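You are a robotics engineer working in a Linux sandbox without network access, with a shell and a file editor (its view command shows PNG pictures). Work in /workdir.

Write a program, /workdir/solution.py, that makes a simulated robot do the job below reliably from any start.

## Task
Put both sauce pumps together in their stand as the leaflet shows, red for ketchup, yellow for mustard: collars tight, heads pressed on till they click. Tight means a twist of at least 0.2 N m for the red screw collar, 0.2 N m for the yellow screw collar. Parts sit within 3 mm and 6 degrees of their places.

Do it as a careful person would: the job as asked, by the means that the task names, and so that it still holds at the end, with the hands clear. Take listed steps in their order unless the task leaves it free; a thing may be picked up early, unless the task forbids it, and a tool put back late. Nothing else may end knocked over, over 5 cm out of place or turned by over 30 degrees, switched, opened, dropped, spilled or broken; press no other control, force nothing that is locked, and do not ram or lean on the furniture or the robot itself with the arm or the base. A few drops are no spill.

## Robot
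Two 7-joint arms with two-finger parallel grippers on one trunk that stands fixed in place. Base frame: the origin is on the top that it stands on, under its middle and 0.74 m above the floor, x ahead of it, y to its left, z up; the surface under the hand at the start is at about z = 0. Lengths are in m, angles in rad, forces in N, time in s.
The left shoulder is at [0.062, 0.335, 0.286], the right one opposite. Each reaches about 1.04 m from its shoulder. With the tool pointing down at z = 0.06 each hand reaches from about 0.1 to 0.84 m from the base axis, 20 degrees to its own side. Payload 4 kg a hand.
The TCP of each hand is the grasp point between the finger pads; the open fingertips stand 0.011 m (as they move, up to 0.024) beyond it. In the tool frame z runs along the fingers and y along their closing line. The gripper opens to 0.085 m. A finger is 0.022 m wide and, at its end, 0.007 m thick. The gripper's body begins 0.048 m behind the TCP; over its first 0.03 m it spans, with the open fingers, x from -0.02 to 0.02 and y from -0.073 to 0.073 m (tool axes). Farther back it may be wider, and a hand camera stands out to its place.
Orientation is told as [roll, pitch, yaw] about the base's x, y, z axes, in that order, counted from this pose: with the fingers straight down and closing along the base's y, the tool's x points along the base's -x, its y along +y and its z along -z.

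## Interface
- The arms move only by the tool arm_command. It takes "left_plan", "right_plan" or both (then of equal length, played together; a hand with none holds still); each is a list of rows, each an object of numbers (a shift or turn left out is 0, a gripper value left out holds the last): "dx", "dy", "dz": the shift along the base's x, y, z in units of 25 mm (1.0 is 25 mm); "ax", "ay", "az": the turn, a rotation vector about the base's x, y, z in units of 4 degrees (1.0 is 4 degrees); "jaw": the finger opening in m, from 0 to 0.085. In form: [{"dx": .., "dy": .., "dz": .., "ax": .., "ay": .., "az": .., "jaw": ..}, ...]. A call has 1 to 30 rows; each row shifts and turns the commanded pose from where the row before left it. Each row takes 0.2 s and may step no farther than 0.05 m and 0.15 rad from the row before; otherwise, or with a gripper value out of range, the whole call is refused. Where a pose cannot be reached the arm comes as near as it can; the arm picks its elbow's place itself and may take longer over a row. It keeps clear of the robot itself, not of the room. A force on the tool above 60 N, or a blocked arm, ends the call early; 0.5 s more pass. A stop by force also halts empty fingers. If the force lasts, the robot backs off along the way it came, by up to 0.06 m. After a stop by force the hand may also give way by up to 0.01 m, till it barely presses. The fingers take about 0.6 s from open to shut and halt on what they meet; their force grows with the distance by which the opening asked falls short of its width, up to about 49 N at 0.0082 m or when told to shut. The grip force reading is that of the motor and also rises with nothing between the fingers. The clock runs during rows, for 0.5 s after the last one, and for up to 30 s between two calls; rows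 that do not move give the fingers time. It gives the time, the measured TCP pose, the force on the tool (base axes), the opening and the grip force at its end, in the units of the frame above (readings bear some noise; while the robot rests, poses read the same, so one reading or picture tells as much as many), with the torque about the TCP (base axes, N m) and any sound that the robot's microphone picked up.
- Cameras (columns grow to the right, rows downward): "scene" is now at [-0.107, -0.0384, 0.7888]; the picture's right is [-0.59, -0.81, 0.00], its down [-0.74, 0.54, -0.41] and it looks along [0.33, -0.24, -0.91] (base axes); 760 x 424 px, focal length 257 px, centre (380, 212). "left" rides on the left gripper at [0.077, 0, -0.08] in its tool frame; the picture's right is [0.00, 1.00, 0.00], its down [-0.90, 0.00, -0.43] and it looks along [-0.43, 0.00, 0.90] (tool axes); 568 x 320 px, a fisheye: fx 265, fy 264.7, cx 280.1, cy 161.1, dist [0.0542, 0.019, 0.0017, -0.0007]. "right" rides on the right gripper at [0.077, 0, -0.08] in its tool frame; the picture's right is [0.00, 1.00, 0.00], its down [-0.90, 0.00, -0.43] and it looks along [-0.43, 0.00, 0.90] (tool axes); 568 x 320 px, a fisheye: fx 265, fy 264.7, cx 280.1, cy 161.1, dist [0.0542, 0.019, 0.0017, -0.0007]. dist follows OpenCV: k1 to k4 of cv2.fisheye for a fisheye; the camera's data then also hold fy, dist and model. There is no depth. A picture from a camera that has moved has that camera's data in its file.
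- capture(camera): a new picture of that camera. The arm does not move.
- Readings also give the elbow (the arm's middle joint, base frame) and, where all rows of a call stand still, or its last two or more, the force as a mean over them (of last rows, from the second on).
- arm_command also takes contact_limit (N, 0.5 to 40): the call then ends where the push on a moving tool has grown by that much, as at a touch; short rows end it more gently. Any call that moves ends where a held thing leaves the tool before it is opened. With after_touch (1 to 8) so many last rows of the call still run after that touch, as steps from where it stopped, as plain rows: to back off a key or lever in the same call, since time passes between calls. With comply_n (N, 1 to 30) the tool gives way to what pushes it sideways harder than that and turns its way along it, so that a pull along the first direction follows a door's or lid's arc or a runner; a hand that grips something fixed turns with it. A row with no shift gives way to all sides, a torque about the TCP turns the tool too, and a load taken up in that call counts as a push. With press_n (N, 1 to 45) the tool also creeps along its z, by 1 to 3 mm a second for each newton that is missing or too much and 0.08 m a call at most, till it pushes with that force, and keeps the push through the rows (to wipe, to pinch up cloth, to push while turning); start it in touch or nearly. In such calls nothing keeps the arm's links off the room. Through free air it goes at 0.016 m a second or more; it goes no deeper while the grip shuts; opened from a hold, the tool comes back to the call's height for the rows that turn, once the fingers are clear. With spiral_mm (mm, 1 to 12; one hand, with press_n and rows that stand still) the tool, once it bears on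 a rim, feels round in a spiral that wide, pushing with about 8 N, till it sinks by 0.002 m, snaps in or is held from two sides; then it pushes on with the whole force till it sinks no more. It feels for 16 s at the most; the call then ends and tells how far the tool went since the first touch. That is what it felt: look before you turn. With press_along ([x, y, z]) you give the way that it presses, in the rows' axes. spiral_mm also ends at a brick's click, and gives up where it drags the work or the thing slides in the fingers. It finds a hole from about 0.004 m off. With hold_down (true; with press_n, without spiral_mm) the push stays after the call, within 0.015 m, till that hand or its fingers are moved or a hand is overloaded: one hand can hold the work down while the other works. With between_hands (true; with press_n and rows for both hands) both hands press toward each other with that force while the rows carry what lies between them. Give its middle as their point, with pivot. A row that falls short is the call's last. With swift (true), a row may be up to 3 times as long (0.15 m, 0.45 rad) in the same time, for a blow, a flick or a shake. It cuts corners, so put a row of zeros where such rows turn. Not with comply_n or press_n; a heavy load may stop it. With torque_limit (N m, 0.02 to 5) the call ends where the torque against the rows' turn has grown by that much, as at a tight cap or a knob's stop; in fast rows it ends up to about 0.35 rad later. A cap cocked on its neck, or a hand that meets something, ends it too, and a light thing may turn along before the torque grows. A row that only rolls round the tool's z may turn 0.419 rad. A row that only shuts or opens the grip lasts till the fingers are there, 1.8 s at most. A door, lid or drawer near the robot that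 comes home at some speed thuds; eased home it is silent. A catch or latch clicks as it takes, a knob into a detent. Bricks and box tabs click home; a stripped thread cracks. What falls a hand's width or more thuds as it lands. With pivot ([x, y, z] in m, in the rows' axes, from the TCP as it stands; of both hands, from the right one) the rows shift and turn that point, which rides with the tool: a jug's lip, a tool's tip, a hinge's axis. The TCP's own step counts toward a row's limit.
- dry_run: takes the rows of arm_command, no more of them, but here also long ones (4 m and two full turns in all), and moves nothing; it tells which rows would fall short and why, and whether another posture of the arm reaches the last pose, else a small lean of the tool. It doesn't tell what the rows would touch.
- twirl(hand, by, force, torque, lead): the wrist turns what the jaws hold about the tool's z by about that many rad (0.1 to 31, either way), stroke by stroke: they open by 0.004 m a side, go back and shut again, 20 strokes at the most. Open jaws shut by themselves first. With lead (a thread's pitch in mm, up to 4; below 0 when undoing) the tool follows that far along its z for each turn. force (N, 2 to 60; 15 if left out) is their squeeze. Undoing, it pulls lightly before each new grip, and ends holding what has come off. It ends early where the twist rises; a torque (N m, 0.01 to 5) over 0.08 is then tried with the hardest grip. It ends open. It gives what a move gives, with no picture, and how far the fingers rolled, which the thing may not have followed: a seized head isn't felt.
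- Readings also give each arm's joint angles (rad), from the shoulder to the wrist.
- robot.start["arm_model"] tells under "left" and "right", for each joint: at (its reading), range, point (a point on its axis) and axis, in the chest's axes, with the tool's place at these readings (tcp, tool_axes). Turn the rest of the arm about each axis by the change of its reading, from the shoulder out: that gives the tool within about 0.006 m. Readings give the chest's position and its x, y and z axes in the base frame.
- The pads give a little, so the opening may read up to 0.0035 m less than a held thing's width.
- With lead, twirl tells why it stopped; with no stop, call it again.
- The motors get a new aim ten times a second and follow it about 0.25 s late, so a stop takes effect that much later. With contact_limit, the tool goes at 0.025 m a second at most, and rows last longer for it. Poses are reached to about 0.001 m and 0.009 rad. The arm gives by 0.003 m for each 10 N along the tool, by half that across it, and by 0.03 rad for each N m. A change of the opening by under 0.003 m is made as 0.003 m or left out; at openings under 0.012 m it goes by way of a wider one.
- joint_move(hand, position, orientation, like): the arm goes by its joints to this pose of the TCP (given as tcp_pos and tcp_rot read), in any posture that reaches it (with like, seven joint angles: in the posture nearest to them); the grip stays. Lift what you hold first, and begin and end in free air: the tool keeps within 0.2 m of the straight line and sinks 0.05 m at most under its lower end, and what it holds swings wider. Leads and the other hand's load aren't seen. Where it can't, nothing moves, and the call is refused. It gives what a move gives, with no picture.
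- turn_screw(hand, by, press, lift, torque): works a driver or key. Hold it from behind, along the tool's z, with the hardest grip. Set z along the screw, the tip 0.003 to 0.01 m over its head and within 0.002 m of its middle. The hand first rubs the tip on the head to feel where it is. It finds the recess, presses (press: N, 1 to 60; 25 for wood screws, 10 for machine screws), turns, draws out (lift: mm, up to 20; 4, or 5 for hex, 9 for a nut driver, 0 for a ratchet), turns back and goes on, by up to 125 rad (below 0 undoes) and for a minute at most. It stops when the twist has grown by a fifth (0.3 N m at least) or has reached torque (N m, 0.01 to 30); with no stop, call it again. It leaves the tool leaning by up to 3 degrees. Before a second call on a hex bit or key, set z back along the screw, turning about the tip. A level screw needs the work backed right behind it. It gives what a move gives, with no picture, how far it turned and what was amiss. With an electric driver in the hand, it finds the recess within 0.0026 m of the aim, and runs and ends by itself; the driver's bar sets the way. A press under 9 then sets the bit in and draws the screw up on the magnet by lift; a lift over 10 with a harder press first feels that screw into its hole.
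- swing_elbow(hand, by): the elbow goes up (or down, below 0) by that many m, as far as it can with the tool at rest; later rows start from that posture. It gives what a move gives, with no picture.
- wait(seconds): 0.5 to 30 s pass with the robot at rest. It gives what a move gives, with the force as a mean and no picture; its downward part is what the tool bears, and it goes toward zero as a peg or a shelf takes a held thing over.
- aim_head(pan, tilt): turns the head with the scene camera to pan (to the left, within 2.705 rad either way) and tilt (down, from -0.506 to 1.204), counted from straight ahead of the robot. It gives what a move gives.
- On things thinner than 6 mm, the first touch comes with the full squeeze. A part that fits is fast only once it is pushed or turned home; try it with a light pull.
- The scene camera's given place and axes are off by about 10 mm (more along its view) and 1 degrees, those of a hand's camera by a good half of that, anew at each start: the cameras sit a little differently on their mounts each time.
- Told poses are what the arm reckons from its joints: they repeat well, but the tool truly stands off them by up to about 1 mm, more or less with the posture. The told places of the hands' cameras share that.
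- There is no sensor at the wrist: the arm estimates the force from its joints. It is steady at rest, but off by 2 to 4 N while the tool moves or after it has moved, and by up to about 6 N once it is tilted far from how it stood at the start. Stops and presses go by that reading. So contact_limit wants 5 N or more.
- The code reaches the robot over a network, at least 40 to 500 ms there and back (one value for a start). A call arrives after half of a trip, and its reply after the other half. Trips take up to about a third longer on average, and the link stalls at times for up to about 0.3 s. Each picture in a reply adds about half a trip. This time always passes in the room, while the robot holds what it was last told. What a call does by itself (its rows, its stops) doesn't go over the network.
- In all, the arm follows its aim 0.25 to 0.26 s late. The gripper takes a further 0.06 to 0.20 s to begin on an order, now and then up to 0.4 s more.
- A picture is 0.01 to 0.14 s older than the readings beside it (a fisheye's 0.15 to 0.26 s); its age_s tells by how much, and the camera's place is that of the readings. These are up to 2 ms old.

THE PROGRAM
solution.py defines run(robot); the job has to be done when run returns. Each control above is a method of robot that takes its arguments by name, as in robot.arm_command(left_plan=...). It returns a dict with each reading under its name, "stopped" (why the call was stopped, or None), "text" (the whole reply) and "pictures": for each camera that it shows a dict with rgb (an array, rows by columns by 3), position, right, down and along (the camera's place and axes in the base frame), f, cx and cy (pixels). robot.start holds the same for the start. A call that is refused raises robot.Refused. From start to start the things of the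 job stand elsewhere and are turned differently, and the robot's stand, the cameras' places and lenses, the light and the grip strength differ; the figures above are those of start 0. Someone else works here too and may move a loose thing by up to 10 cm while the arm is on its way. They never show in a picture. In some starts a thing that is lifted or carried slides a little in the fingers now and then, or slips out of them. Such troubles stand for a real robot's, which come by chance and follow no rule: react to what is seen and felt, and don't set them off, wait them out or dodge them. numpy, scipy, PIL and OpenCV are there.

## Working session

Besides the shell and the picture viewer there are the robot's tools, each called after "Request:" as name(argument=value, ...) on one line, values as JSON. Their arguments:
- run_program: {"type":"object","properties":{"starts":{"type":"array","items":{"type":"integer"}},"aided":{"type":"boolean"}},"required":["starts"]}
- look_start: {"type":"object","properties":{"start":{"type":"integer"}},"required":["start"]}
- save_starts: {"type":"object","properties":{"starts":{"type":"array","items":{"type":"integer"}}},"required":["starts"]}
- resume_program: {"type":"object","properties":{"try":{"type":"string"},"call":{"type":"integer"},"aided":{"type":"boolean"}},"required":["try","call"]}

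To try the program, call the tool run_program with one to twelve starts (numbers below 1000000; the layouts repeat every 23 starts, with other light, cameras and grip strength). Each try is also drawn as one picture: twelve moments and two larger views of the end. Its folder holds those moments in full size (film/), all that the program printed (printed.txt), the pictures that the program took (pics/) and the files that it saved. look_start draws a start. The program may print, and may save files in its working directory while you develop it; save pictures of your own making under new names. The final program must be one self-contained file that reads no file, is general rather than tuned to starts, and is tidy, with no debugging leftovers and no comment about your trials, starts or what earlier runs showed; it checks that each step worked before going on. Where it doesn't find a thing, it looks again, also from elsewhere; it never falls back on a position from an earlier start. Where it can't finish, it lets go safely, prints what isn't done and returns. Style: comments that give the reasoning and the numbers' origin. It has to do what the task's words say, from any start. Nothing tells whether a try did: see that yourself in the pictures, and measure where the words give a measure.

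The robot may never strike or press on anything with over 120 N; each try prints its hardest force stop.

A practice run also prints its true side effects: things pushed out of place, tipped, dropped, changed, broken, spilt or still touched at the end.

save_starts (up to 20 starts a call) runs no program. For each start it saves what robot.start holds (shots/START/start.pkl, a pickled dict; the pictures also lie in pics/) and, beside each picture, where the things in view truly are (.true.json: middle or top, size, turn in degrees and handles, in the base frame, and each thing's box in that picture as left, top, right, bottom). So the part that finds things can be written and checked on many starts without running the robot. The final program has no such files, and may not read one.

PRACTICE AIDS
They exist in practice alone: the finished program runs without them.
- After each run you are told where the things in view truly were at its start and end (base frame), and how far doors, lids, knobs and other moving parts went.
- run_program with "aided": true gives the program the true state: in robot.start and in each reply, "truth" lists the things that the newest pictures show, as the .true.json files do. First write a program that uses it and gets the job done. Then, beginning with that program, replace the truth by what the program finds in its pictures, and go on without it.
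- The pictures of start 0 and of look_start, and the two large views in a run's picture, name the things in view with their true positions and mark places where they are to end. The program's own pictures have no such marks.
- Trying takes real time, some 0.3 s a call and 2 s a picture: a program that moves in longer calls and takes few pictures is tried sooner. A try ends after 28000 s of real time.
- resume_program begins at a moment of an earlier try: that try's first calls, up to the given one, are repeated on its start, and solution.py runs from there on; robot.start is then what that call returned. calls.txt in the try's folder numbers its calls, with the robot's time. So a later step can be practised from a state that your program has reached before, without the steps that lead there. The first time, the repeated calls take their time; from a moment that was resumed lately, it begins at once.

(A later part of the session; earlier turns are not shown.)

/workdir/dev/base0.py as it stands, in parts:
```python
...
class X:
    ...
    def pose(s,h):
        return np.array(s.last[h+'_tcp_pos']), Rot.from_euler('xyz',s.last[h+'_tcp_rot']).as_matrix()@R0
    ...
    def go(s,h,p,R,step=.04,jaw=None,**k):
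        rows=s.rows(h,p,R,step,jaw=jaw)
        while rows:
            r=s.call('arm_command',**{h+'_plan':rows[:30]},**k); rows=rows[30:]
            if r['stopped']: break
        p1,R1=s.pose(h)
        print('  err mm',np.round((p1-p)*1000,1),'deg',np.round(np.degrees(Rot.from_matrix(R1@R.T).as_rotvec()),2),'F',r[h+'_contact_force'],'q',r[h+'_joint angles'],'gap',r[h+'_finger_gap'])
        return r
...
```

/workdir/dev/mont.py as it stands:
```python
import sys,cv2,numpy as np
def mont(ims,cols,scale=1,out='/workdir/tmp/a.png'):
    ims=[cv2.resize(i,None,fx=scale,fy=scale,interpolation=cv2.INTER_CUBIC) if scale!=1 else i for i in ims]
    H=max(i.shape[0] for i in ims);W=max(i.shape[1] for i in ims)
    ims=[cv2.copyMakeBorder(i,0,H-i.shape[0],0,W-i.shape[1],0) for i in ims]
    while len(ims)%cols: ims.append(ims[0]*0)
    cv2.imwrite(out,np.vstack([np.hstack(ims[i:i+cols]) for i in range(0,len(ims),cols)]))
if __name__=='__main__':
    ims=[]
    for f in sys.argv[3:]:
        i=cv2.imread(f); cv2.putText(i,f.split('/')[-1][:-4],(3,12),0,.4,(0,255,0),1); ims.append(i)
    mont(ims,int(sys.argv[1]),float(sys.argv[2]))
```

View /workdir/tmp/a.png

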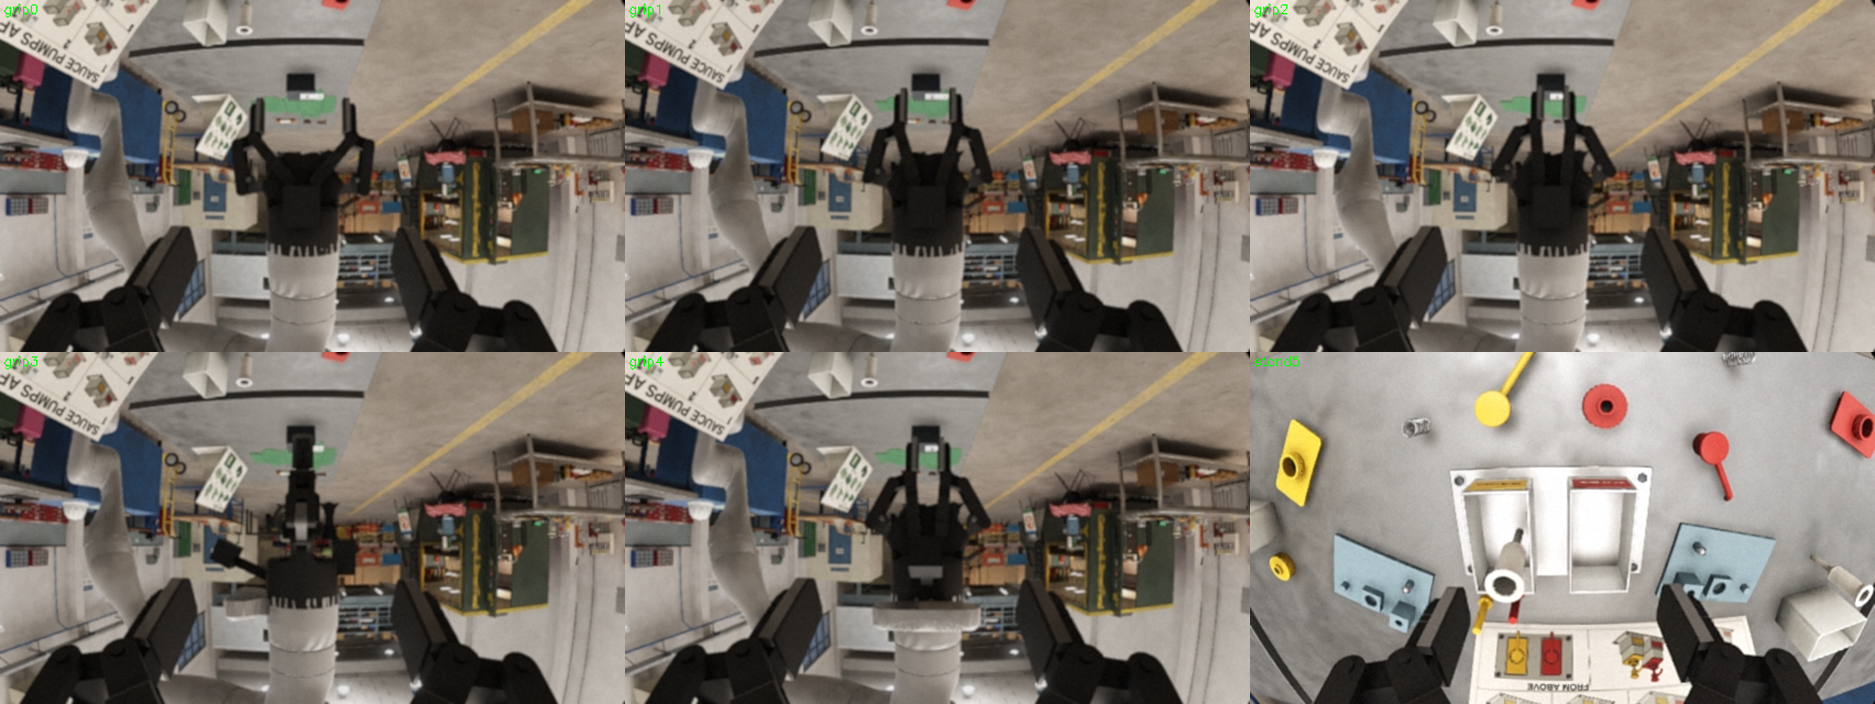

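```bash
cd /workdir
cat > dev/cal0.py <<'E'
import numpy as np,cv2,pickle,glob,itertools,time
from scipy.spatial.transform import Rotation as Rot
from scipy.optimize import least_squares
R0=np.diag([-1.,1,-1])
def ortho(M):
    u,_,v=np.linalg.svd(M); return u@v
class View:
    def __init__(s,f,h=None):
        d=pickle.load(open(f,'rb')); s.pic=p=d['pic']; s.rgb=p['rgb']; s.last=d['last']; s.truth=d['truth']
        s.p0=np.array(p['position']); s.R0=ortho(np.array([p['right'],p['down'],p['along']]).T)
        s.f=np.array([p['f'],p.get('fy',p['f'])]); s.c=np.array([p['cx'],p['cy']]); s.k=np.array(p['dist'])
        s.set(np.zeros(6))
    def set(s,x):
        s.p=s.p0+s.R0@x[:3]; s.R=s.R0@Rot.from_rotvec(x[3:6]).as_matrix()
    def proj(s,P):
        q=(np.asarray(P)-s.p)@s.R; r=np.hypot(q[...,0],q[...,1])+1e-12; t=np.arctan2(r,q[...,2]); t2=t*t; k=s.k
        return q[...,:2]*(t*(1+t2*(k[0]+t2*(k[1]+t2*(k[2]+t2*k[3]))))/r)[...,None]*s.f+s.c
    def local(s,uv):
        m=(np.asarray(uv,float)-s.c)/s.f; d=np.linalg.norm(m,axis=-1)+1e-12; t=d.copy(); k=s.k
        for _ in range(12):
            t2=t*t; t=d/(1+t2*(k[0]+t2*(k[1]+t2*(k[2]+t2*k[3]))))
        return np.concatenate([m*(np.sin(t)/d)[...,None],np.cos(t)[...,None]],-1)
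    def ray(s,uv): return s.local(uv)@s.R.T
    def plane(s,uv,z):
        d=s.ray(uv); return s.p+d*((z-s.p[2])/d[...,2])[...,None]
def calib(V,extra=False):
    sift=cv2.SIFT_create(contrastThreshold=.02,enable_precise_upscale=True); F=[]
    for v in V:
        g=cv2.cvtColor(v.rgb,cv2.COLOR_RGB2GRAY); m=np.full(g.shape,255,np.uint8); m[205:,:210]=0; m[205:,360:]=0
        k,d=sift.detectAndCompute(g,m); d=np.sqrt(d/d.sum(1,keepdims=True))
        F.append((np.array([a.pt for a in k]),d,np.array([a.size for a in k])))
    I=[];J=[];A=[];B=[];S=[]
    for i,j in itertools.combinations(range(len(V)),2):
        s=F[i][1]@F[j][1].T; a=V[i].ray(F[i][0]); b=V[j].ray(F[j][0]); t=V[j].p-V[i].p
        n=np.cross(t,a); n/=np.linalg.norm(n,axis=1)[:,None]
        s[np.abs(n@b.T)>.1]=0
        o=np.argsort(-s,1)[:,:2]; k=np.arange(len(s)); d=2-2*s[k[:,None],o]
        ok=(d[:,0]<.6*d[:,1])&(s.argmax(0)[o[:,0]]==k)&(d[:,0]<.25)
        I+=[i]*ok.sum();J+=[j]*ok.sum();A+=list(F[i][0][ok]);B+=list(F[j][0][o[ok,0]]);S+=list(F[i][2][ok])
    I,J,A,B,S=map(np.array,(I,J,A,B,S)); print(len(I),'matches',[len(f[0]) for f in F])
    def res(x):
        for v in V: v.set(x)
        R=np.array([v.R for v in V]);P=np.array([v.p for v in V])
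        AA,BB=A,B
        if extra: AA=(A-V[0].c-x[6:8]*100)*(1+x[8])+V[0].c; BB=(B-V[0].c-x[6:8]*100)*(1+x[8])+V[0].c
        a=np.einsum('nij,nj->ni',R[I],V[0].local(AA)); b=np.einsum('nij,nj->ni',R[J],V[0].local(BB)); t=P[J]-P[I]
        return (np.cross(t,a)*b).sum(1)/np.sqrt((np.cross(t,a)**2).sum(1)+(np.cross(t,b)**2).sum(1))*265/np.maximum(1,S/4)
    x=np.zeros(9 if extra else 6)
    for sc in (4,1.5,.5):
        r=least_squares(res,x,loss='cauchy',f_scale=sc,x_scale=.01); x=r.x
    e=res(x); print(np.round(x[:3]*1000,2),np.round(np.degrees(x[3:6]),2),x[6:]*100,'median px',np.median(abs(e)).round(2),'inl',(abs(e)<1).mean().round(2))
    return x
if __name__=='__main__':
    for pat in ('runs/006_start3/stand?.pkl','runs/006_start3/stand[0-4].pkl','runs/006_start3/stand[4-8].pkl','runs/006_start3/lstand?.pkl','runs/005_start3/[sp]*.pkl'):
        V=[View(f) for f in sorted(glob.glob(pat))]; print(pat); calib(V)
        V=[View(f) for f in sorted(glob.glob(pat))]; calib(V,True)
    for v in V[:4]:
        p=np.array(v.last['right_tcp_pos']);R=Rot.from_euler('xyz',v.last['right_tcp_rot']).as_matrix()@R0
        print(R.T@(v.p0-p),np.round(np.degrees(Rot.from_matrix(R.T@v.R0).as_rotvec()),2),v.f,v.c,v.k)
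E
python3 dev/cal0.py; python3 -c "
import pickle
for s in range(6):
    d=pickle.load(open(f'shots/{s}/start.pkl','rb'))
    for c in ('left','right','scene'):
        p=d['pictures'][c]; print(s,c,p['f'],p.get('fy'),p['cx'],p['cy'],p.get('dist'),p['rgb'].shape)
"
```

```text
runs/006_start3/stand?.pkl
2321 matches [979, 709, 1026, 693, 660, 612, 889, 864, 811]
[-0.99  1.46 -9.95] [1.   0.07 0.64] [] median px 0.49 inl 0.6
2321 matches [979, 709, 1026, 693, 660, 612, 889, 864, 811]
[   7127.23   -8092.24 -746743.48] [-0.67 -0.48 11.84] [116.3591503   44.28577507 -99.99977961] median px 0.0 inl 1.0
runs/006_start3/stand[0-4].pkl
591 matches [979, 709, 1026, 693, 660]
[  0.77   0.53 -13.28] [ 0.84 -0.24  1.41] [] median px 0.59 inl 0.58
591 matches [979, 709, 1026, 693, 660]
[  38277.05  -17711.09 -652993.54] [-1.92 -3.16 12.92] [-219.3487841   290.45323653  -99.9996662 ] median px 0.0 inl 1.0
runs/006_start3/stand[4-8].pkl
633 matches [660, 612, 889, 864, 811]
[ -1.97   2.03 -15.76] [1.   0.23 0.4 ] [] median px 0.43 inl 0.61
633 matches [660, 612, 889, 864, 811]
[  -2676.59   -6608.91 -308486.35] [-1.23  0.5   0.11] [-15.86972903  19.60514526 -99.99974741] median px 0.0 inl 1.0
runs/006_start3/lstand?.pkl
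807 matches [576, 840, 528, 592, 860, 790]
[ 4.99  2.1  -2.99] [-0.16  0.16 -0.6 ] [] median px 0.47 inl 0.63
807 matches [576, 840, 528, 592, 860, 790]
[ -33.79    1.98 -376.43] [-104.53   -1.61   -1.29] [-297.23929643 3580.4342002   -81.5703357 ] median px 0.58 inl 0.74
runs/005_start3/[sp]*.pkl
19634 matches [519, 582, 450, 432, 496, 175, 138, 209, 470, 762, 747, 968, 1014, 858, 954, 1043, 1004, 975, 1038, 958, 1013]
[-1.43  1.24 -8.74] [1.05 0.07 0.7 ] [] median px 0.19 inl 0.83
19634 matches [519, 582, 450, 432, 496, 175, 138, 209, 470, 762, 747, 968, 1014, 858, 954, 1043, 1004, 975, 1038, 958, 1013]
[-1.85  1.23 -9.05] [ 1.14 -0.16  0.65] [-1.43558022 -0.45693924 -0.06869209] median px 0.19 inl 0.83
[ 0.07722814 -0.00102824 -0.08032893] [-20.1  -20.07  88.37] [265.  264.7] [280.1 161.1] [ 0.0542  0.019   0.0017 -0.0007]
[ 0.07761304 -0.00117377 -0.07997442] [-20.06 -19.95  88.21] [265.  264.7] [280.1 161.1] [ 0.0542  0.019   0.0017 -0.0007]
[ 0.07766207 -0.0006     -0.08004132] [-20.02 -19.99  88.23] [265.  264.7] [280.1 161.1] [ 0.0542  0.019   0.0017 -0.0007]
[ 0.07710239 -0.0008466  -0.07991549] [-20.01 -19.92  88.37] [265.  264.7] [280.1 161.1] [ 0.0542  0.019   0.0017 -0.0007]
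0 left 265.0 264.7 280.1 161.1 [ 0.0542  0.019   0.0017 -0.0007] (320, 568, 3)
0 right 265.0 264.7 280.1 161.1 [ 0.0542  0.019   0.0017 -0.0007] (320, 568, 3)
0 scene 257.0 None 380.0 212.0 None (424, 760, 3)
1 left 265.0 264.7 280.1 161.1 [ 0.0542  0.019   0.0017 -0.0007] (320, 568, 3)
1 right 265.0 264.7 280.1 161.1 [ 0.0542  0.019   0.0017 -0.0007] (320, 568, 3)
1 scene 270.9 None 380.0 212.0 None (424, 760, 3)
2 left 265.0 264.7 280.1 161.1 [ 0.0542  0.019   0.0017 -0.0007] (320, 568, 3)
2 right 265.0 264.7 280.1 161.1 [ 0.0542  0.019   0.0017 -0.0007] (320, 568, 3)
2 scene 269.6 None 380.0 212.0 None (424, 760, 3)
3 left 265.0 264.7 280.1 161.1 [ 0.0542  0.019   0.0017 -0.0007] (320, 568, 3)
3 right 265.0 264.7 280.1 161.1 [ 0.0542  0.019   0.0017 -0.0007] (320, 568, 3)
3 scene 290.0 None 380.0 212.0 None (424, 760, 3)
4 left 265.0 264.7 280.1 161.1 [ 0.0542  0.019   0.0017 -0.0007] (320, 568, 3)
4 right 265.0 264.7 280.1 161.1 [ 0.0542  0.019   0.0017 -0.0007] (320, 568, 3)
4 scene 277.6 None 380.0 212.0 None (424, 760, 3)
5 left 265.0 264.7 280.1 161.1 [ 0.0542  0.019   0.0017 -0.0007] (320, 568, 3)
5 right 265.0 264.7 280.1 161.1 [ 0.0542  0.019   0.0017 -0.0007] (320, 568, 3)
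5 scene 332.8 None 380.0 212.0 None (424, 760, 3)
```

```bash
cd /workdir; cat > tmp/o.py <<'E'
import sys; sys.path.insert(0,'dev')
from cal0 import *; from mont import mont
X=np.r_[np.array([-1.43,1.24,-8.74])/1000,np.radians([1.05,.07,.7])]
def sheet(v,o,ex,ey,w,h,res,grid=.01):
    a,b=np.meshgrid(np.arange(-w,w,res),np.arange(-h,h,res))
    uv=v.proj(np.array(o)+a[...,None]*np.array(ex)+b[...,None]*np.array(ey)).astype(np.float32)
    im=cv2.remap(v.rgb[:,:,::-1],uv[...,0],uv[...,1],cv2.INTER_CUBIC).copy()
    for x in np.arange(-20,21)*grid:
        for y in np.arange(-20,21)*grid:
            cv2.circle(im,(int(round((x+w)/res)),int(round((y+h)/res))),1 if abs(x)+abs(y)>1e-6 else 3,(0,200,0),-1)
    return im
def L(f):
    v=View(f); v.set(X); return v
if __name__=='__main__':
    ims=[]
    ex=[0,1,0];ey=[1,0,0]
    for f in ('runs/006_start3/stand5.pkl','runs/006_start3/stand7.pkl'):
        v=L(f)
        for z in (.006,.056): ims.append(sheet(v,[.455,.04,z],ex,ey,.12,.085,.0003))
    mont(ims,2)
E
python3 tmp/o.py
```

```text
(no output)
```

View /workdir/tmp/a.png

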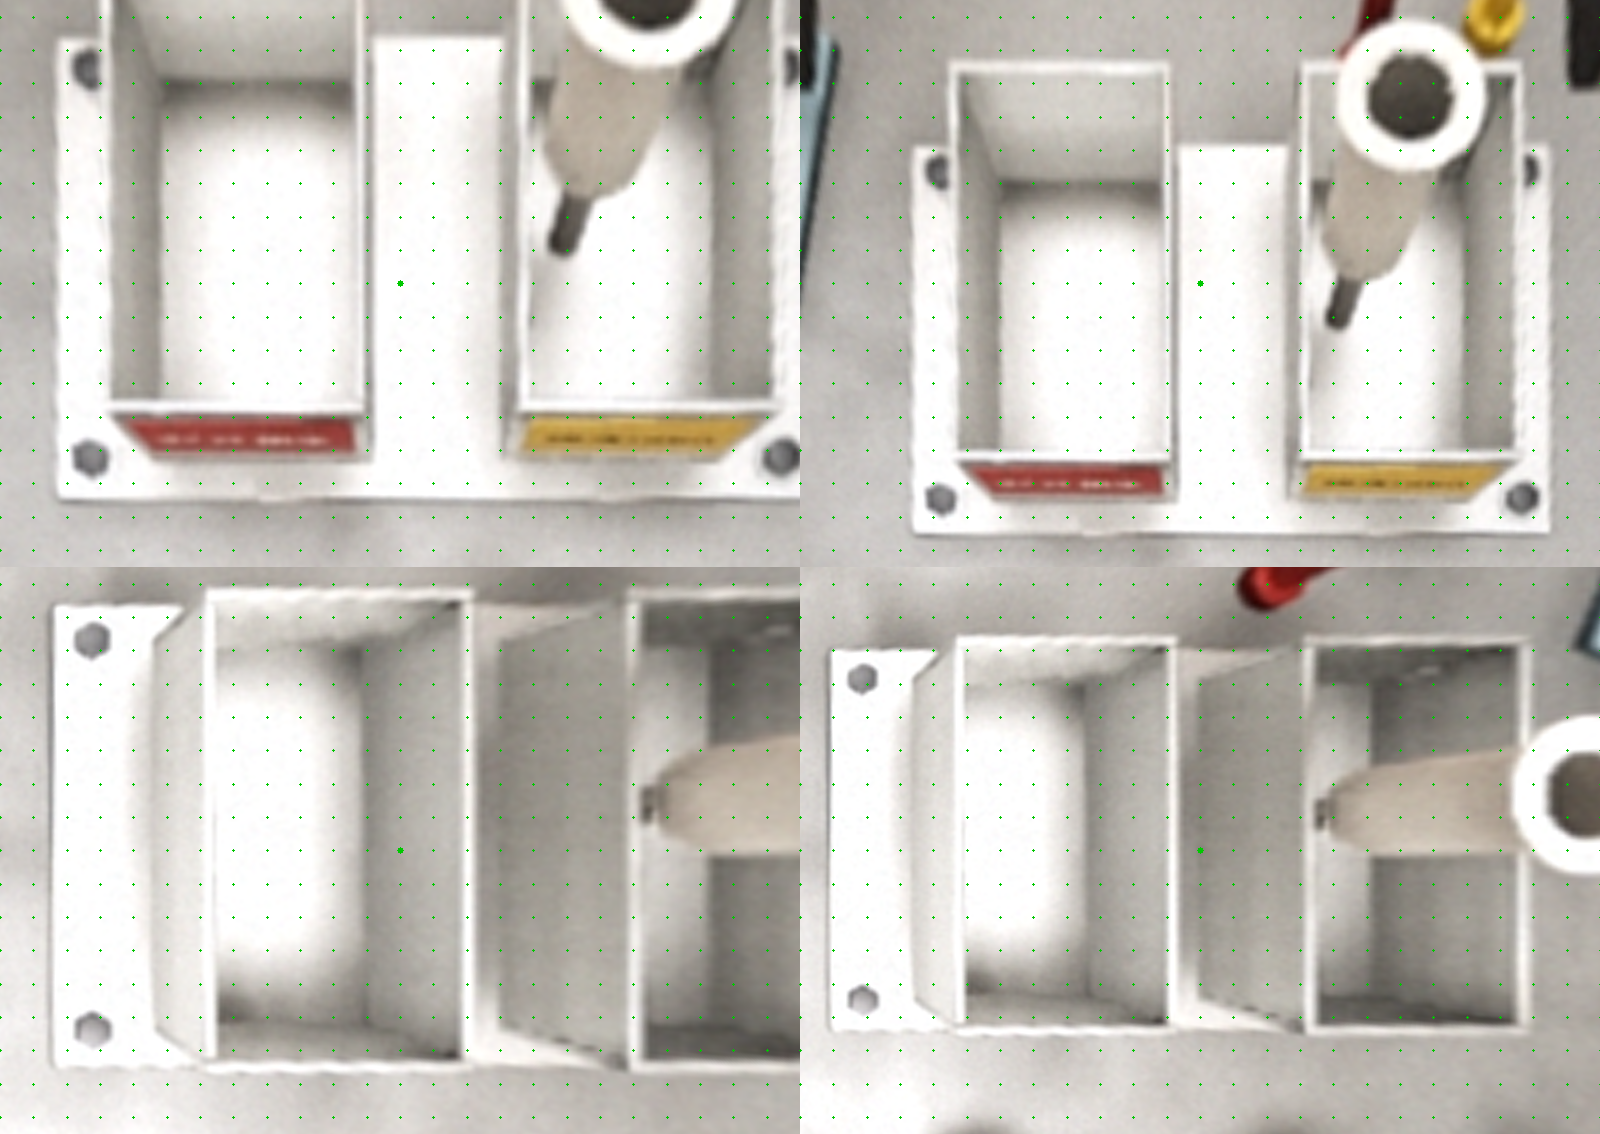

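```bash
cd /workdir; mkdir -p src; cat > src/00_head.py <<'E'
"""Assemble two sauce pumps in their stand."""
import itertools

import cv2
import numpy as np
from scipy import ndimage
from scipy.optimize import least_squares
from scipy.spatial.transform import Rotation

MM = 1e-3
DEG = np.pi / 180
EX, EY, EZ = np.eye(3)
TOOL_DOWN = np.diag([-1.0, 1.0, -1.0])  # the tool's axes at roll = pitch = yaw = 0
HANDS = ("left", "right")


# ---------------------------------------------------------------- small maths

def unit(v):
    v = np.asarray(v, float)
    return v / (np.linalg.norm(v, axis=-1, keepdims=True) + 1e-12)


def turn(vector):
    return Rotation.from_rotvec(vector).as_matrix()


def turn_vector(matrix):
    return Rotation.from_matrix(matrix).as_rotvec()


def turn_onto(a, b):
    """The smallest rotation that takes direction a to direction b."""
    axis = np.cross(a, b)
    if np.linalg.norm(axis) < 1e-9:
        axis = np.cross(a, [0.6, 0.8, 0.0] if abs(a[2]) > 0.5 else EZ)
    return turn(unit(axis) * np.arccos(np.clip(unit(a) @ unit(b), -1, 1)))


def orthonormal(matrix):
    u, _, vt = np.linalg.svd(matrix)
    return u @ vt


class Pose:
    """A rigid placement: origin p and axes (the columns of R)."""

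    def __init__(self, p=(0, 0, 0), R=None):
        self.p = np.array(p, float)
        self.R = np.eye(3) if R is None else np.array(R, float)

    @staticmethod
    def flat(x, y, z=0.0, yaw=0.0):
        return Pose((x, y, z), turn(EZ * yaw))

    def __call__(self, points):
        return np.asarray(points, float) @ self.R.T + self.p

    def __matmul__(self, other):
        return Pose(self(other.p), self.R @ other.R)

    def local(self, points):
        return (np.asarray(points, float) - self.p) @ self.R

    def inverse(self):
        return Pose(-self.p @ self.R, self.R.T)

    def shifted(self, by):
        return Pose(self.p + by, self.R)

    def turned(self, vector, about=None):
        about = self.p if about is None else about
        R = turn(vector)
        return Pose(about + R @ (self.p - about), R @ self.R)

    def towards(self, other, share):
        R = turn(share * turn_vector(other.R @ self.R.T)) @ self.R
        return Pose(self.p + share * (other.p - self.p), R)

    def apart(self, other):
        """Distance and angle to another pose."""
        return np.linalg.norm(other.p - self.p), np.linalg.norm(turn_vector(other.R @ self.R.T))

    @property
    def axis(self):
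        return self.R[:, 2]

    @property
    def tilt(self):
        return np.arccos(np.clip(self.R[2, 2], -1, 1))

    @property
    def yaw(self):
        return np.arctan2(self.R[1, 0] - self.R[0, 1], self.R[0, 0] + self.R[1, 1])

E
cat > src/10_solids.py <<'E'

# ---------------------------------------------------------------- solids

class Solid:
    """A prism along its z with half widths a, b and corner radius r; a = b = r is a cylinder.

    `hole` is a solid cut out of it. `rims` names the outlines that show as edges in a
    picture: t(op), b(ottom), s(ides), or o for the outline of a sphere.
    """

    def __init__(self, a, b, r, z0, z1, at=None, hole=None, rims="tbs"):
        self.a, self.b, self.r, self.z0, self.z1 = a, b, r, z0, z1
        self.at, self.hole, self.rims = at or Pose(), hole, rims
        self.round = r >= max(a, b)

    def _distance(self, q):
        dx, dy = np.abs(q[..., 0]) - self.a + self.r, np.abs(q[..., 1]) - self.b + self.r
        side = np.hypot(dx.clip(0), dy.clip(0)) + np.maximum(dx, dy).clip(None, 0) - self.r
        dz = np.maximum(self.z0 - q[..., 2], q[..., 2] - self.z1)
        return np.hypot(side.clip(0), dz.clip(0)) + np.maximum(side, dz).clip(None, 0)

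    def distance(self, points):
        """Signed distance to the material; an open hole is taken to run on beyond its mouth."""
        q = self.at.local(points)
        d = self._distance(q)
        if self.hole:
            h = self.hole
            bore = Solid(h.a, h.b, h.r, h.z0 - (h.z0 <= self.z0), h.z1 + (h.z1 >= self.z1))
            inside = -bore._distance(q)
            d = np.where((d > 0) & (inside > 0), np.hypot(d, inside), np.maximum(d, inside))
        return d

    def _span(self, q, d):
        """Where the rays q + t d enter and leave the prism."""
        d = np.where(np.abs(d) < 1e-9, 1e-9, d)
        t0 = (np.array([-self.a, -self.b, self.z0]) - q) / d
        t1 = (np.array([self.a, self.b, self.z1]) - q) / d
        enter, leave = np.minimum(t0, t1).max(-1), np.maximum(t0, t1).min(-1)
        if self.round:
            dd = d[..., 0] ** 2 + d[..., 1] ** 2
            mid = -(q[..., 0] * d[..., 0] + q[..., 1] * d[..., 1]) / dd
            half = np.sqrt((mid ** 2 - (q[..., 0] ** 2 + q[..., 1] ** 2 - self.a ** 2) / dd).clip(0))
            enter, leave = np.maximum(enter, mid - half), np.minimum(leave, mid + half)
        return enter, leave

    def crossed(self, points, eye):
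        """The length of material on the way from each point to the eye."""
        q = self.at.local(points)
        d = self.at.local(eye) - q
        far = np.linalg.norm(d, axis=-1)
        d = d / far[..., None]
        enter, leave = self._span(q, d)
        enter, leave = enter.clip(0), np.minimum(leave, far)
        length = (leave - enter).clip(0)
        if self.hole:
            h0, h1 = self.hole._span(q, d)
            length = length - (np.minimum(leave, h1) - np.maximum(enter, h0)).clip(0)
        return length

    def outline(self, step):
        """Points round the cross-section, about `step` apart, and their outward normals."""
        points, normals = [], []
        a, b = self.a - self.r, self.b - self.r
        for k, (sx, sy) in enumerate(((1, 1), (-1, 1), (-1, -1), (1, -1))):
            n = max(int(1.57 * self.r / step + 0.5), 3 * self.round)
            angle = (k + (np.arange(n) + 0.5) / max(n, 1)) * np.pi / 2
            arc = np.stack([np.cos(angle), np.sin(angle)], 1)
            points.append([sx * a, sy * b] + self.r * arc)
            normals.append(arc)
            n = int(2 * (b if k % 2 else a) / step + 0.37)
            along = (2 * np.arange(n) + 1) / max(n, 1) - 1
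            normal = np.array([sx, 0] if k % 2 else [0, sy])
            points.append(normal * [self.a, self.b] + along[:, None] * ([0, b] if k % 2 else [a, 0]))
            normals.append(np.tile(normal, (n, 1)))
        return np.vstack(points), np.vstack(normals)

    def edges(self, eye, step, is_hole=False):
        """Points on the rims and on the silhouette as seen from the eye, with their tangents."""
        eye = self.at.local(eye)
        xy, normal = self.outline(step)
        points, tangents = [np.zeros((0, 3))], [np.zeros((0, 3))]
        if "o" in self.rims:
            middle = EZ * (self.z0 + self.z1) / 2
            face = turn_onto(EZ, eye - middle)[:, :2].T
            points.append(middle + xy @ face)
            tangents.append(normal[:, ::-1] * [-1, 1] @ face)
        for name, z in (("t", self.z1), ("b", self.z0)):
            if name in self.rims:
                points.append(np.c_[xy, np.full(len(xy), z)])
                tangents.append(np.c_[-normal[:, 1], normal[:, 0], np.zeros(len(xy))])
        if "s" in self.rims:
            n = int((self.z1 - self.z0) / step + 0.37)
            heights = self.z0 + (self.z1 - self.z0) * (np.arange(n) + 0.5) / max(n, 1)
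            for x, y in self._side_lines(eye[:2], is_hole):
                points.append(np.c_[np.full(n, x), np.full(n, y), heights])
                tangents.append(np.tile(EZ, (n, 1)))
        if self.hole:
            inner = self.hole.edges(eye, step, True)
            points.append(inner[0])
            tangents.append(inner[1])
        return self.at(np.vstack(points)), np.vstack(tangents) @ self.at.R.T

    def _side_lines(self, eye, is_hole):
        signs = np.array([[1, 1], [-1, 1], [-1, -1], [1, -1]])
        centres = signs * [self.a - self.r, self.b - self.r]
        if self.r == 0:
            return centres
        lines = []
        for sign, centre in zip(signs, centres):
            away = eye - centre
            far = np.linalg.norm(away)
            if far > self.r and not is_hole:
                for side in (-1, 1):
                    angle = np.arctan2(away[1], away[0]) + side * np.arccos(self.r / far)
                    normal = np.array([np.cos(angle), np.sin(angle)])
                    if (normal * sign > 0).all():
                        lines.append(centre + self.r * normal)
        return lines


def box(w, d, z0, z1, r=0.0, x=0.0, y=0.0, **more):
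    """A box of width w and depth d, all in mm."""
    return Solid(w / 2 * MM, d / 2 * MM, r * MM, z0 * MM, z1 * MM, Pose((x * MM, y * MM, 0)), **more)


def cylinder(diameter, z0, z1, **more):
    return box(diameter, diameter, z0, z1, diameter / 2, **more)


def rod(diameter, start, end):
    way = np.subtract(end, start)
    solid = cylinder(diameter, 0, np.linalg.norm(way), rims="s")
    solid.at = Pose(np.multiply(start, MM), turn_onto(EZ, unit(way)))
    return solid

E
cat > src/20_view.py <<'E'

# ---------------------------------------------------------------- pictures

class View:
    """A picture with its camera. `mount` corrects the told camera pose, in the camera's axes."""

    def __init__(self, picture, camera, mount=None):
        self.camera, self.rgb = camera, np.asarray(picture["rgb"], np.uint8)
        axes = np.array([picture["right"], picture["down"], picture["along"]]).T
        self.told = Pose(picture["position"], orthonormal(axes))
        self.pose = self.told @ (mount or Pose())
        self.focal = np.array([picture["f"], picture.get("fy", picture["f"])])
        self.centre = np.array([picture["cx"], picture["cy"]])
        self.fisheye = picture["dist"] if picture.get("model") == "fisheye" else None
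        self.size = np.array(self.rgb.shape[1::-1])
        self.smooth = cv2.GaussianBlur(self.rgb.astype(np.float32), (0, 0), 0.6)
        self.free = np.ones(self.rgb.shape[:2], np.float32)  # 0 where the robot hides the room

    def _stretch(self, angle):
        k, a2 = self.fisheye, angle * angle
        return 1 + a2 * (k[0] + a2 * (k[1] + a2 * (k[2] + a2 * k[3])))

    def project(self, points):
        q = self.pose.local(points)
        if self.fisheye is None:
            return q[..., :2] / q[..., 2:].clip(1e-3) * self.focal + self.centre
        off = np.hypot(q[..., 0], q[..., 1]) + 1e-12
        angle = np.arctan2(off, q[..., 2]).clip(0, 1.6)
        return q[..., :2] * (angle * self._stretch(angle) / off)[..., None] * self.focal + self.centre

    def rays(self, pixels):
        m = (np.asarray(pixels, float) - self.centre) / self.focal
        off = np.linalg.norm(m, axis=-1) + 1e-12
        angle = np.arctan(off)
        if self.fisheye is not None:
            for _ in range(12):
                angle = off / self._stretch(angle)
        return np.concatenate([m * (np.sin(angle) / off)[..., None], np.cos(angle)[..., None]], -1) @ self.pose.R.T

    def on_level(self, pixels, z):
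        """Where the rays of these pixels meet the level z."""
        d = self.rays(pixels)
        return self.pose.p + d * ((z - self.pose.p[2]) / d[..., 2].clip(None, -1e-3))[..., None]

    def shows(self, pixels, border=3):
        inside = ((pixels >= border) & (pixels <= self.size - 1 - border)).all(-1)
        return inside & (sample(self.free, pixels) > 0.99)


def sample(image, pixels):
    """Bilinear look-up of an array of pixel positions."""
    flat = np.asarray(pixels, np.float32).reshape(-1, 2)
    n, width = len(flat), 1024  # cv2.remap takes maps with sides under 32768
    flat = np.concatenate([flat, np.zeros((-n % width or width, 2), np.float32)]).reshape(-1, width, 2)
    values = cv2.remap(image, flat, None, cv2.INTER_LINEAR, borderMode=cv2.BORDER_REPLICATE)
    return values.reshape(-1, *image.shape[2:])[:n].reshape(*np.shape(pixels)[:-1], *image.shape[2:])

E
cat > dev/dims.py <<'E'
# dev-only: fit dimensions, poses and camera mounts together with numeric derivatives
import sys,pickle,glob; sys.path.insert(0,'/workdir/dev')
from mont import mont
for f in ('00_head','10_solids','20_view'): exec(open(f'/workdir/src/{f}.py').read())
def load(f,cam):
    d=pickle.load(open(f,'rb')); v=View(d['pic'],cam); v.name=f; v.last=d['last']; v.truth=d['truth']
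    if v.last[cam+'_finger_gap']>.08:
        cv2.fillPoly(v.free,[np.array([[30,320],[90,255],[130,250],[175,205],[205,208],[205,250],[170,320]]),np.array([[540,320],[480,255],[440,245],[395,200],[365,205],[365,250],[400,320]])],0)
    return v
def six(x): return Pose(np.array(x[:3])*MM,turn(np.array(x[3:6])*DEG))
def all_edges(solids,pose,eye,step):
    e=[s.edges(pose.local(eye),step) for s in solids]
    return pose(np.vstack([a[0] for a in e])),np.vstack([a[1] for a in e])@pose.R.T
def search(v,uv,n,L):
    s=np.arange(-L-1,L+1.01,.25); t=n[:,::-1]*[-1,1]
    prof=sum(sample(v.smooth,uv[:,None]+s[None,:,None]*n[:,None]+k*t[:,None]) for k in (-1,0,1))/3
    g=np.linalg.norm(prof[:,4:]-prof[:,:-4],axis=2)/1.7; s=s[2:-2]
    pk=(g[:,1:-1]>=g[:,2:])&(g[:,1:-1]>g[:,:-2])
    sc=np.where(pk,np.sqrt(g[:,1:-1])*np.exp(-(s[1:-1]/L*1.5)**2),0); k=sc.argmax(1)+1; i=np.arange(len(k))
    a,b,c=g[i,k-1],g[i,k],g[i,k+1]
    return s[k]+.125*(a-c)/(a-2*b+c-1e-9),np.where(sc.max(1)>0,((b-3)/8).clip(0,1),0)
def fitall(views,build,x,sig,Ls=(5,4,3,2,2,1.5,1.5,1.5),step=.002,viewsig=(.4,.1)):
    """x: dict name->value (mm/deg); sig: dict of free names->prior sigma; build(x,view)->[(solids,pose,use)]"""
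    x=dict(x); sig=dict(sig)
    for i,v in enumerate(views):
        for k in range(6):
            x.setdefault(f'{v.camera}{k}',0.); x.setdefault(f'v{i}_{k}',0.); sig[f'v{i}_{k}']=viewsig[k//3]
    x0=dict(x); names=list(sig)
    def setv(x,i):
        v=views[i]; v.pose=v.told@six([x[f'{v.camera}{k}']+x[f'v{i}_{k}'] for k in range(6)]); return v
    def pts(x,i,eye=None):
        v=setv(x,i); e=[all_edges(s,p,v.pose.p if eye is None else eye,step) for s,p,u in build(x,v) if u]
        return np.vstack([a[0] for a in e]),np.vstack([a[1] for a in e])
    for L in Ls:
        H=np.diag([1/sig[n]**2 for n in names]); b=np.array([(x0[n]-x[n])/sig[n]**2 for n in names]); R=[]
        for i,v in enumerate(views):
            P,T=pts(x,i); eye=v.pose.p.copy(); uv=v.project(P); t=v.project(P+T*1e-4)-uv; n=unit(t)[:,::-1]*[-1,1]
            ok=v.shows(uv)&(np.linalg.norm(t,axis=1)>1e-4*100)&(sum(s.crossed(p.local(P),p.local(v.pose.p)) for ss,p,u in build(x,v) for s in ss)<.0004)
            if ok.sum()==0: v.dbg=(uv[ok],uv[ok],np.zeros(0)); continue
            r,w=search(v,uv[ok],n[ok],L); v.dbg=(uv[ok],uv[ok]+r[:,None]*n[ok],w)
            w=w/(1+(r/(L/3))**2)/.7**2; R.append(r[w>.1]); J=np.zeros((ok.sum(),len(names)))
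            for j,nm in enumerate(names):
                if nm[0]=='v' and nm[1].isdigit() and not nm.startswith(f'v{i}_'): continue
                for h in (1e-3,-1e-3):
                    y=dict(x); y[nm]+=h; P2=pts(y,i,eye)[0]
                    if len(P2)==len(P): J[:,j]=(((v.project(P2)-uv)*n).sum(1)[ok]/h).clip(-50,50); break
            H+=J.T@(w[:,None]*J); b+=J.T@(w*r)
        d=np.linalg.solve(H,b)
        for n,e in zip(names,d): x[n]+=e
    sd=np.sqrt(np.diag(np.linalg.inv(H)))
    print('median px',np.median(abs(np.concatenate(R))).round(2),' '.join(f'{n}={x[n]:.2f}({s:.2f})' for n,s in zip(names,sd) if not(n[0]=='v' and n[1].isdigit())))
    print('view corr rms',np.round(np.std([[x[f'v{i}_{k}'] for k in range(6)] for i in range(len(views))],0),2))
    for i in range(len(views)): setv(x,i)
    return x
def show(v,z=4,pad=12,bb=None):
    uv,hit,w=v.dbg
    lo,hi=bb if bb else (np.maximum(uv.min(0)-pad,0).astype(int),np.minimum(uv.max(0)+pad,v.size).astype(int))
    im=cv2.resize(v.rgb[lo[1]:hi[1],lo[0]:hi[0],::-1],None,fx=z,fy=z,interpolation=cv2.INTER_CUBIC)
    for a in uv: cv2.circle(im,tuple(((a-lo+.5)*z-.5).round().astype(int).tolist()),1,(255,80,0),-1)
    return im
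E
cat > tmp/d1.py <<'E'
exec(open('dev/dims.py').read())
V=[load(f,'right') for f in sorted(glob.glob('runs/006_start3/stand?.pkl'))]+[load(f,'left') for f in sorted(glob.glob('runs/006_start3/lstand?.pkl'))]
def flat(x,n): return Pose.flat(x[n+'x']*MM,x[n+'y']*MM,x.get(n+'z',0)*MM,x.get(n+'a',0)*DEG)
def build(x,v):
    st=[box(x['pw'],x['pd'],0,x['ph'])]+[box(x['bw'],x['bd'],x['ph'],x['bh'],x=s*x['pitch']/2,hole=box(x['iw'],x['id'],x['ph'],x['bh'])) for s in (-1,1)]
    st+=[cylinder(x['boltd'],x['ph'],x['bolth'],x=a*x['boltx'],y=b*x['bolty']) for a in (-1,1) for b in (-1,1)]
    bar=[cylinder(34,x['fl0'],113,hole=cylinder(x['bore'],x['fl0'],113,rims='t')),cylinder(x['body'],x['body0'],x['fl0'],rims='bs'),cylinder(x['tube'],0,x['body0'],rims='bs')]
    lid=[box(58,110,x['l0'],x['l1'],r=5),cylinder(x['neck'],x['l1'],25,hole=cylinder(x['neckin'],x['l1'],25,rims='t'))]
    board=[box(160,110,0,x['boardh'])]
    x['Bz']=x['ph']
    return [(st,flat(x,'S'),1),(bar,flat(x,'B'),1),(lid,flat(x,'L'),1),(lid,flat(x,'M'),1),(board,flat(x,'D'),1)]
x=dict(pw=230,pd=138,ph=6,bw=66,bd=118,bh=56,pitch=105,iw=60,id=112,boltd=10,bolth=10,boltx=103,bolty=58,Sx=450.5,Sy=51.5,Sa=90,Bx=443,By=88,fl0=110,bore=20,body=24,body0=30,tube=8,
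 l0=5,l1=9,neck=34,neckin=26,Lx=598,Ly=-379,La=163,Mx=547,My=391,Ma=53,boardh=10,Dx=384,Dy=-178,Da=81)
sig={k:5 for k in x}
for k in 'Bx By Lx Ly La Mx My Ma Dx Dy Da'.split(): sig[k]=.3
for k,v in enumerate([-1.43,1.24,-8.74,1.05,.07,.7]): x[f'right{k}']=v; sig[f'right{k}']=5
for k,v in enumerate([4.99,2.1,-2.99,-.16,.16,-.6]): x[f'left{k}']=v; sig[f'left{k}']=5
x=fitall(V,build,x,sig,step=.004)
pickle.dump(x,open('tmp/x3.pkl','wb'))
mont([show(V[i],2,bb=(np.array([0,0]),np.array([568,320]))) for i in (0,5,7,11)],2,.8)
E
time python3 tmp/d1.py
```

```text
median px 0.33 pw=227.98(0.12) pd=137.80(0.08) ph=2.21(0.12) bw=64.53(0.06) bd=116.99(0.08) bh=53.89(0.11) pitch=104.30(0.06) iw=63.21(0.06) id=115.62(0.09) boltd=10.32(0.08) bolth=6.48(0.20) boltx=103.10(0.07) bolty=58.05(0.06) Sx=450.00(0.11) Sy=50.06(0.09) Sa=90.01(0.03) Bx=443.04(0.11) By=88.07(0.10) fl0=114.28(0.12) bore=20.00(5.00) body=25.42(0.10) body0=37.83(0.59) tube=7.76(0.22) l0=8.39(0.13) l1=8.45(0.12) neck=32.56(0.21) neckin=25.94(0.32) Lx=598.13(0.23) Ly=-379.16(0.22) La=162.84(0.14) Mx=546.98(0.22) My=390.62(0.21) Ma=52.81(0.12) boardh=7.12(0.12) Dx=384.02(0.15) Dy=-178.16(0.12) Da=80.76(0.05) right0=-0.95(0.17) right1=-0.38(0.18) right2=-7.33(0.21) right3=0.93(0.04) right4=0.08(0.04) right5=0.73(0.04) left0=6.07(0.21) left1=0.88(0.22) left2=-1.09(0.23) left3=-0.19(0.05) left4=-0.01(0.05) left5=-0.14(0.05)
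view corr rms [0.24 0.55 0.23 0.07 0.06 0.06]
real	0m43.004s
user	0m53.687s
sys	0m0.344s
```

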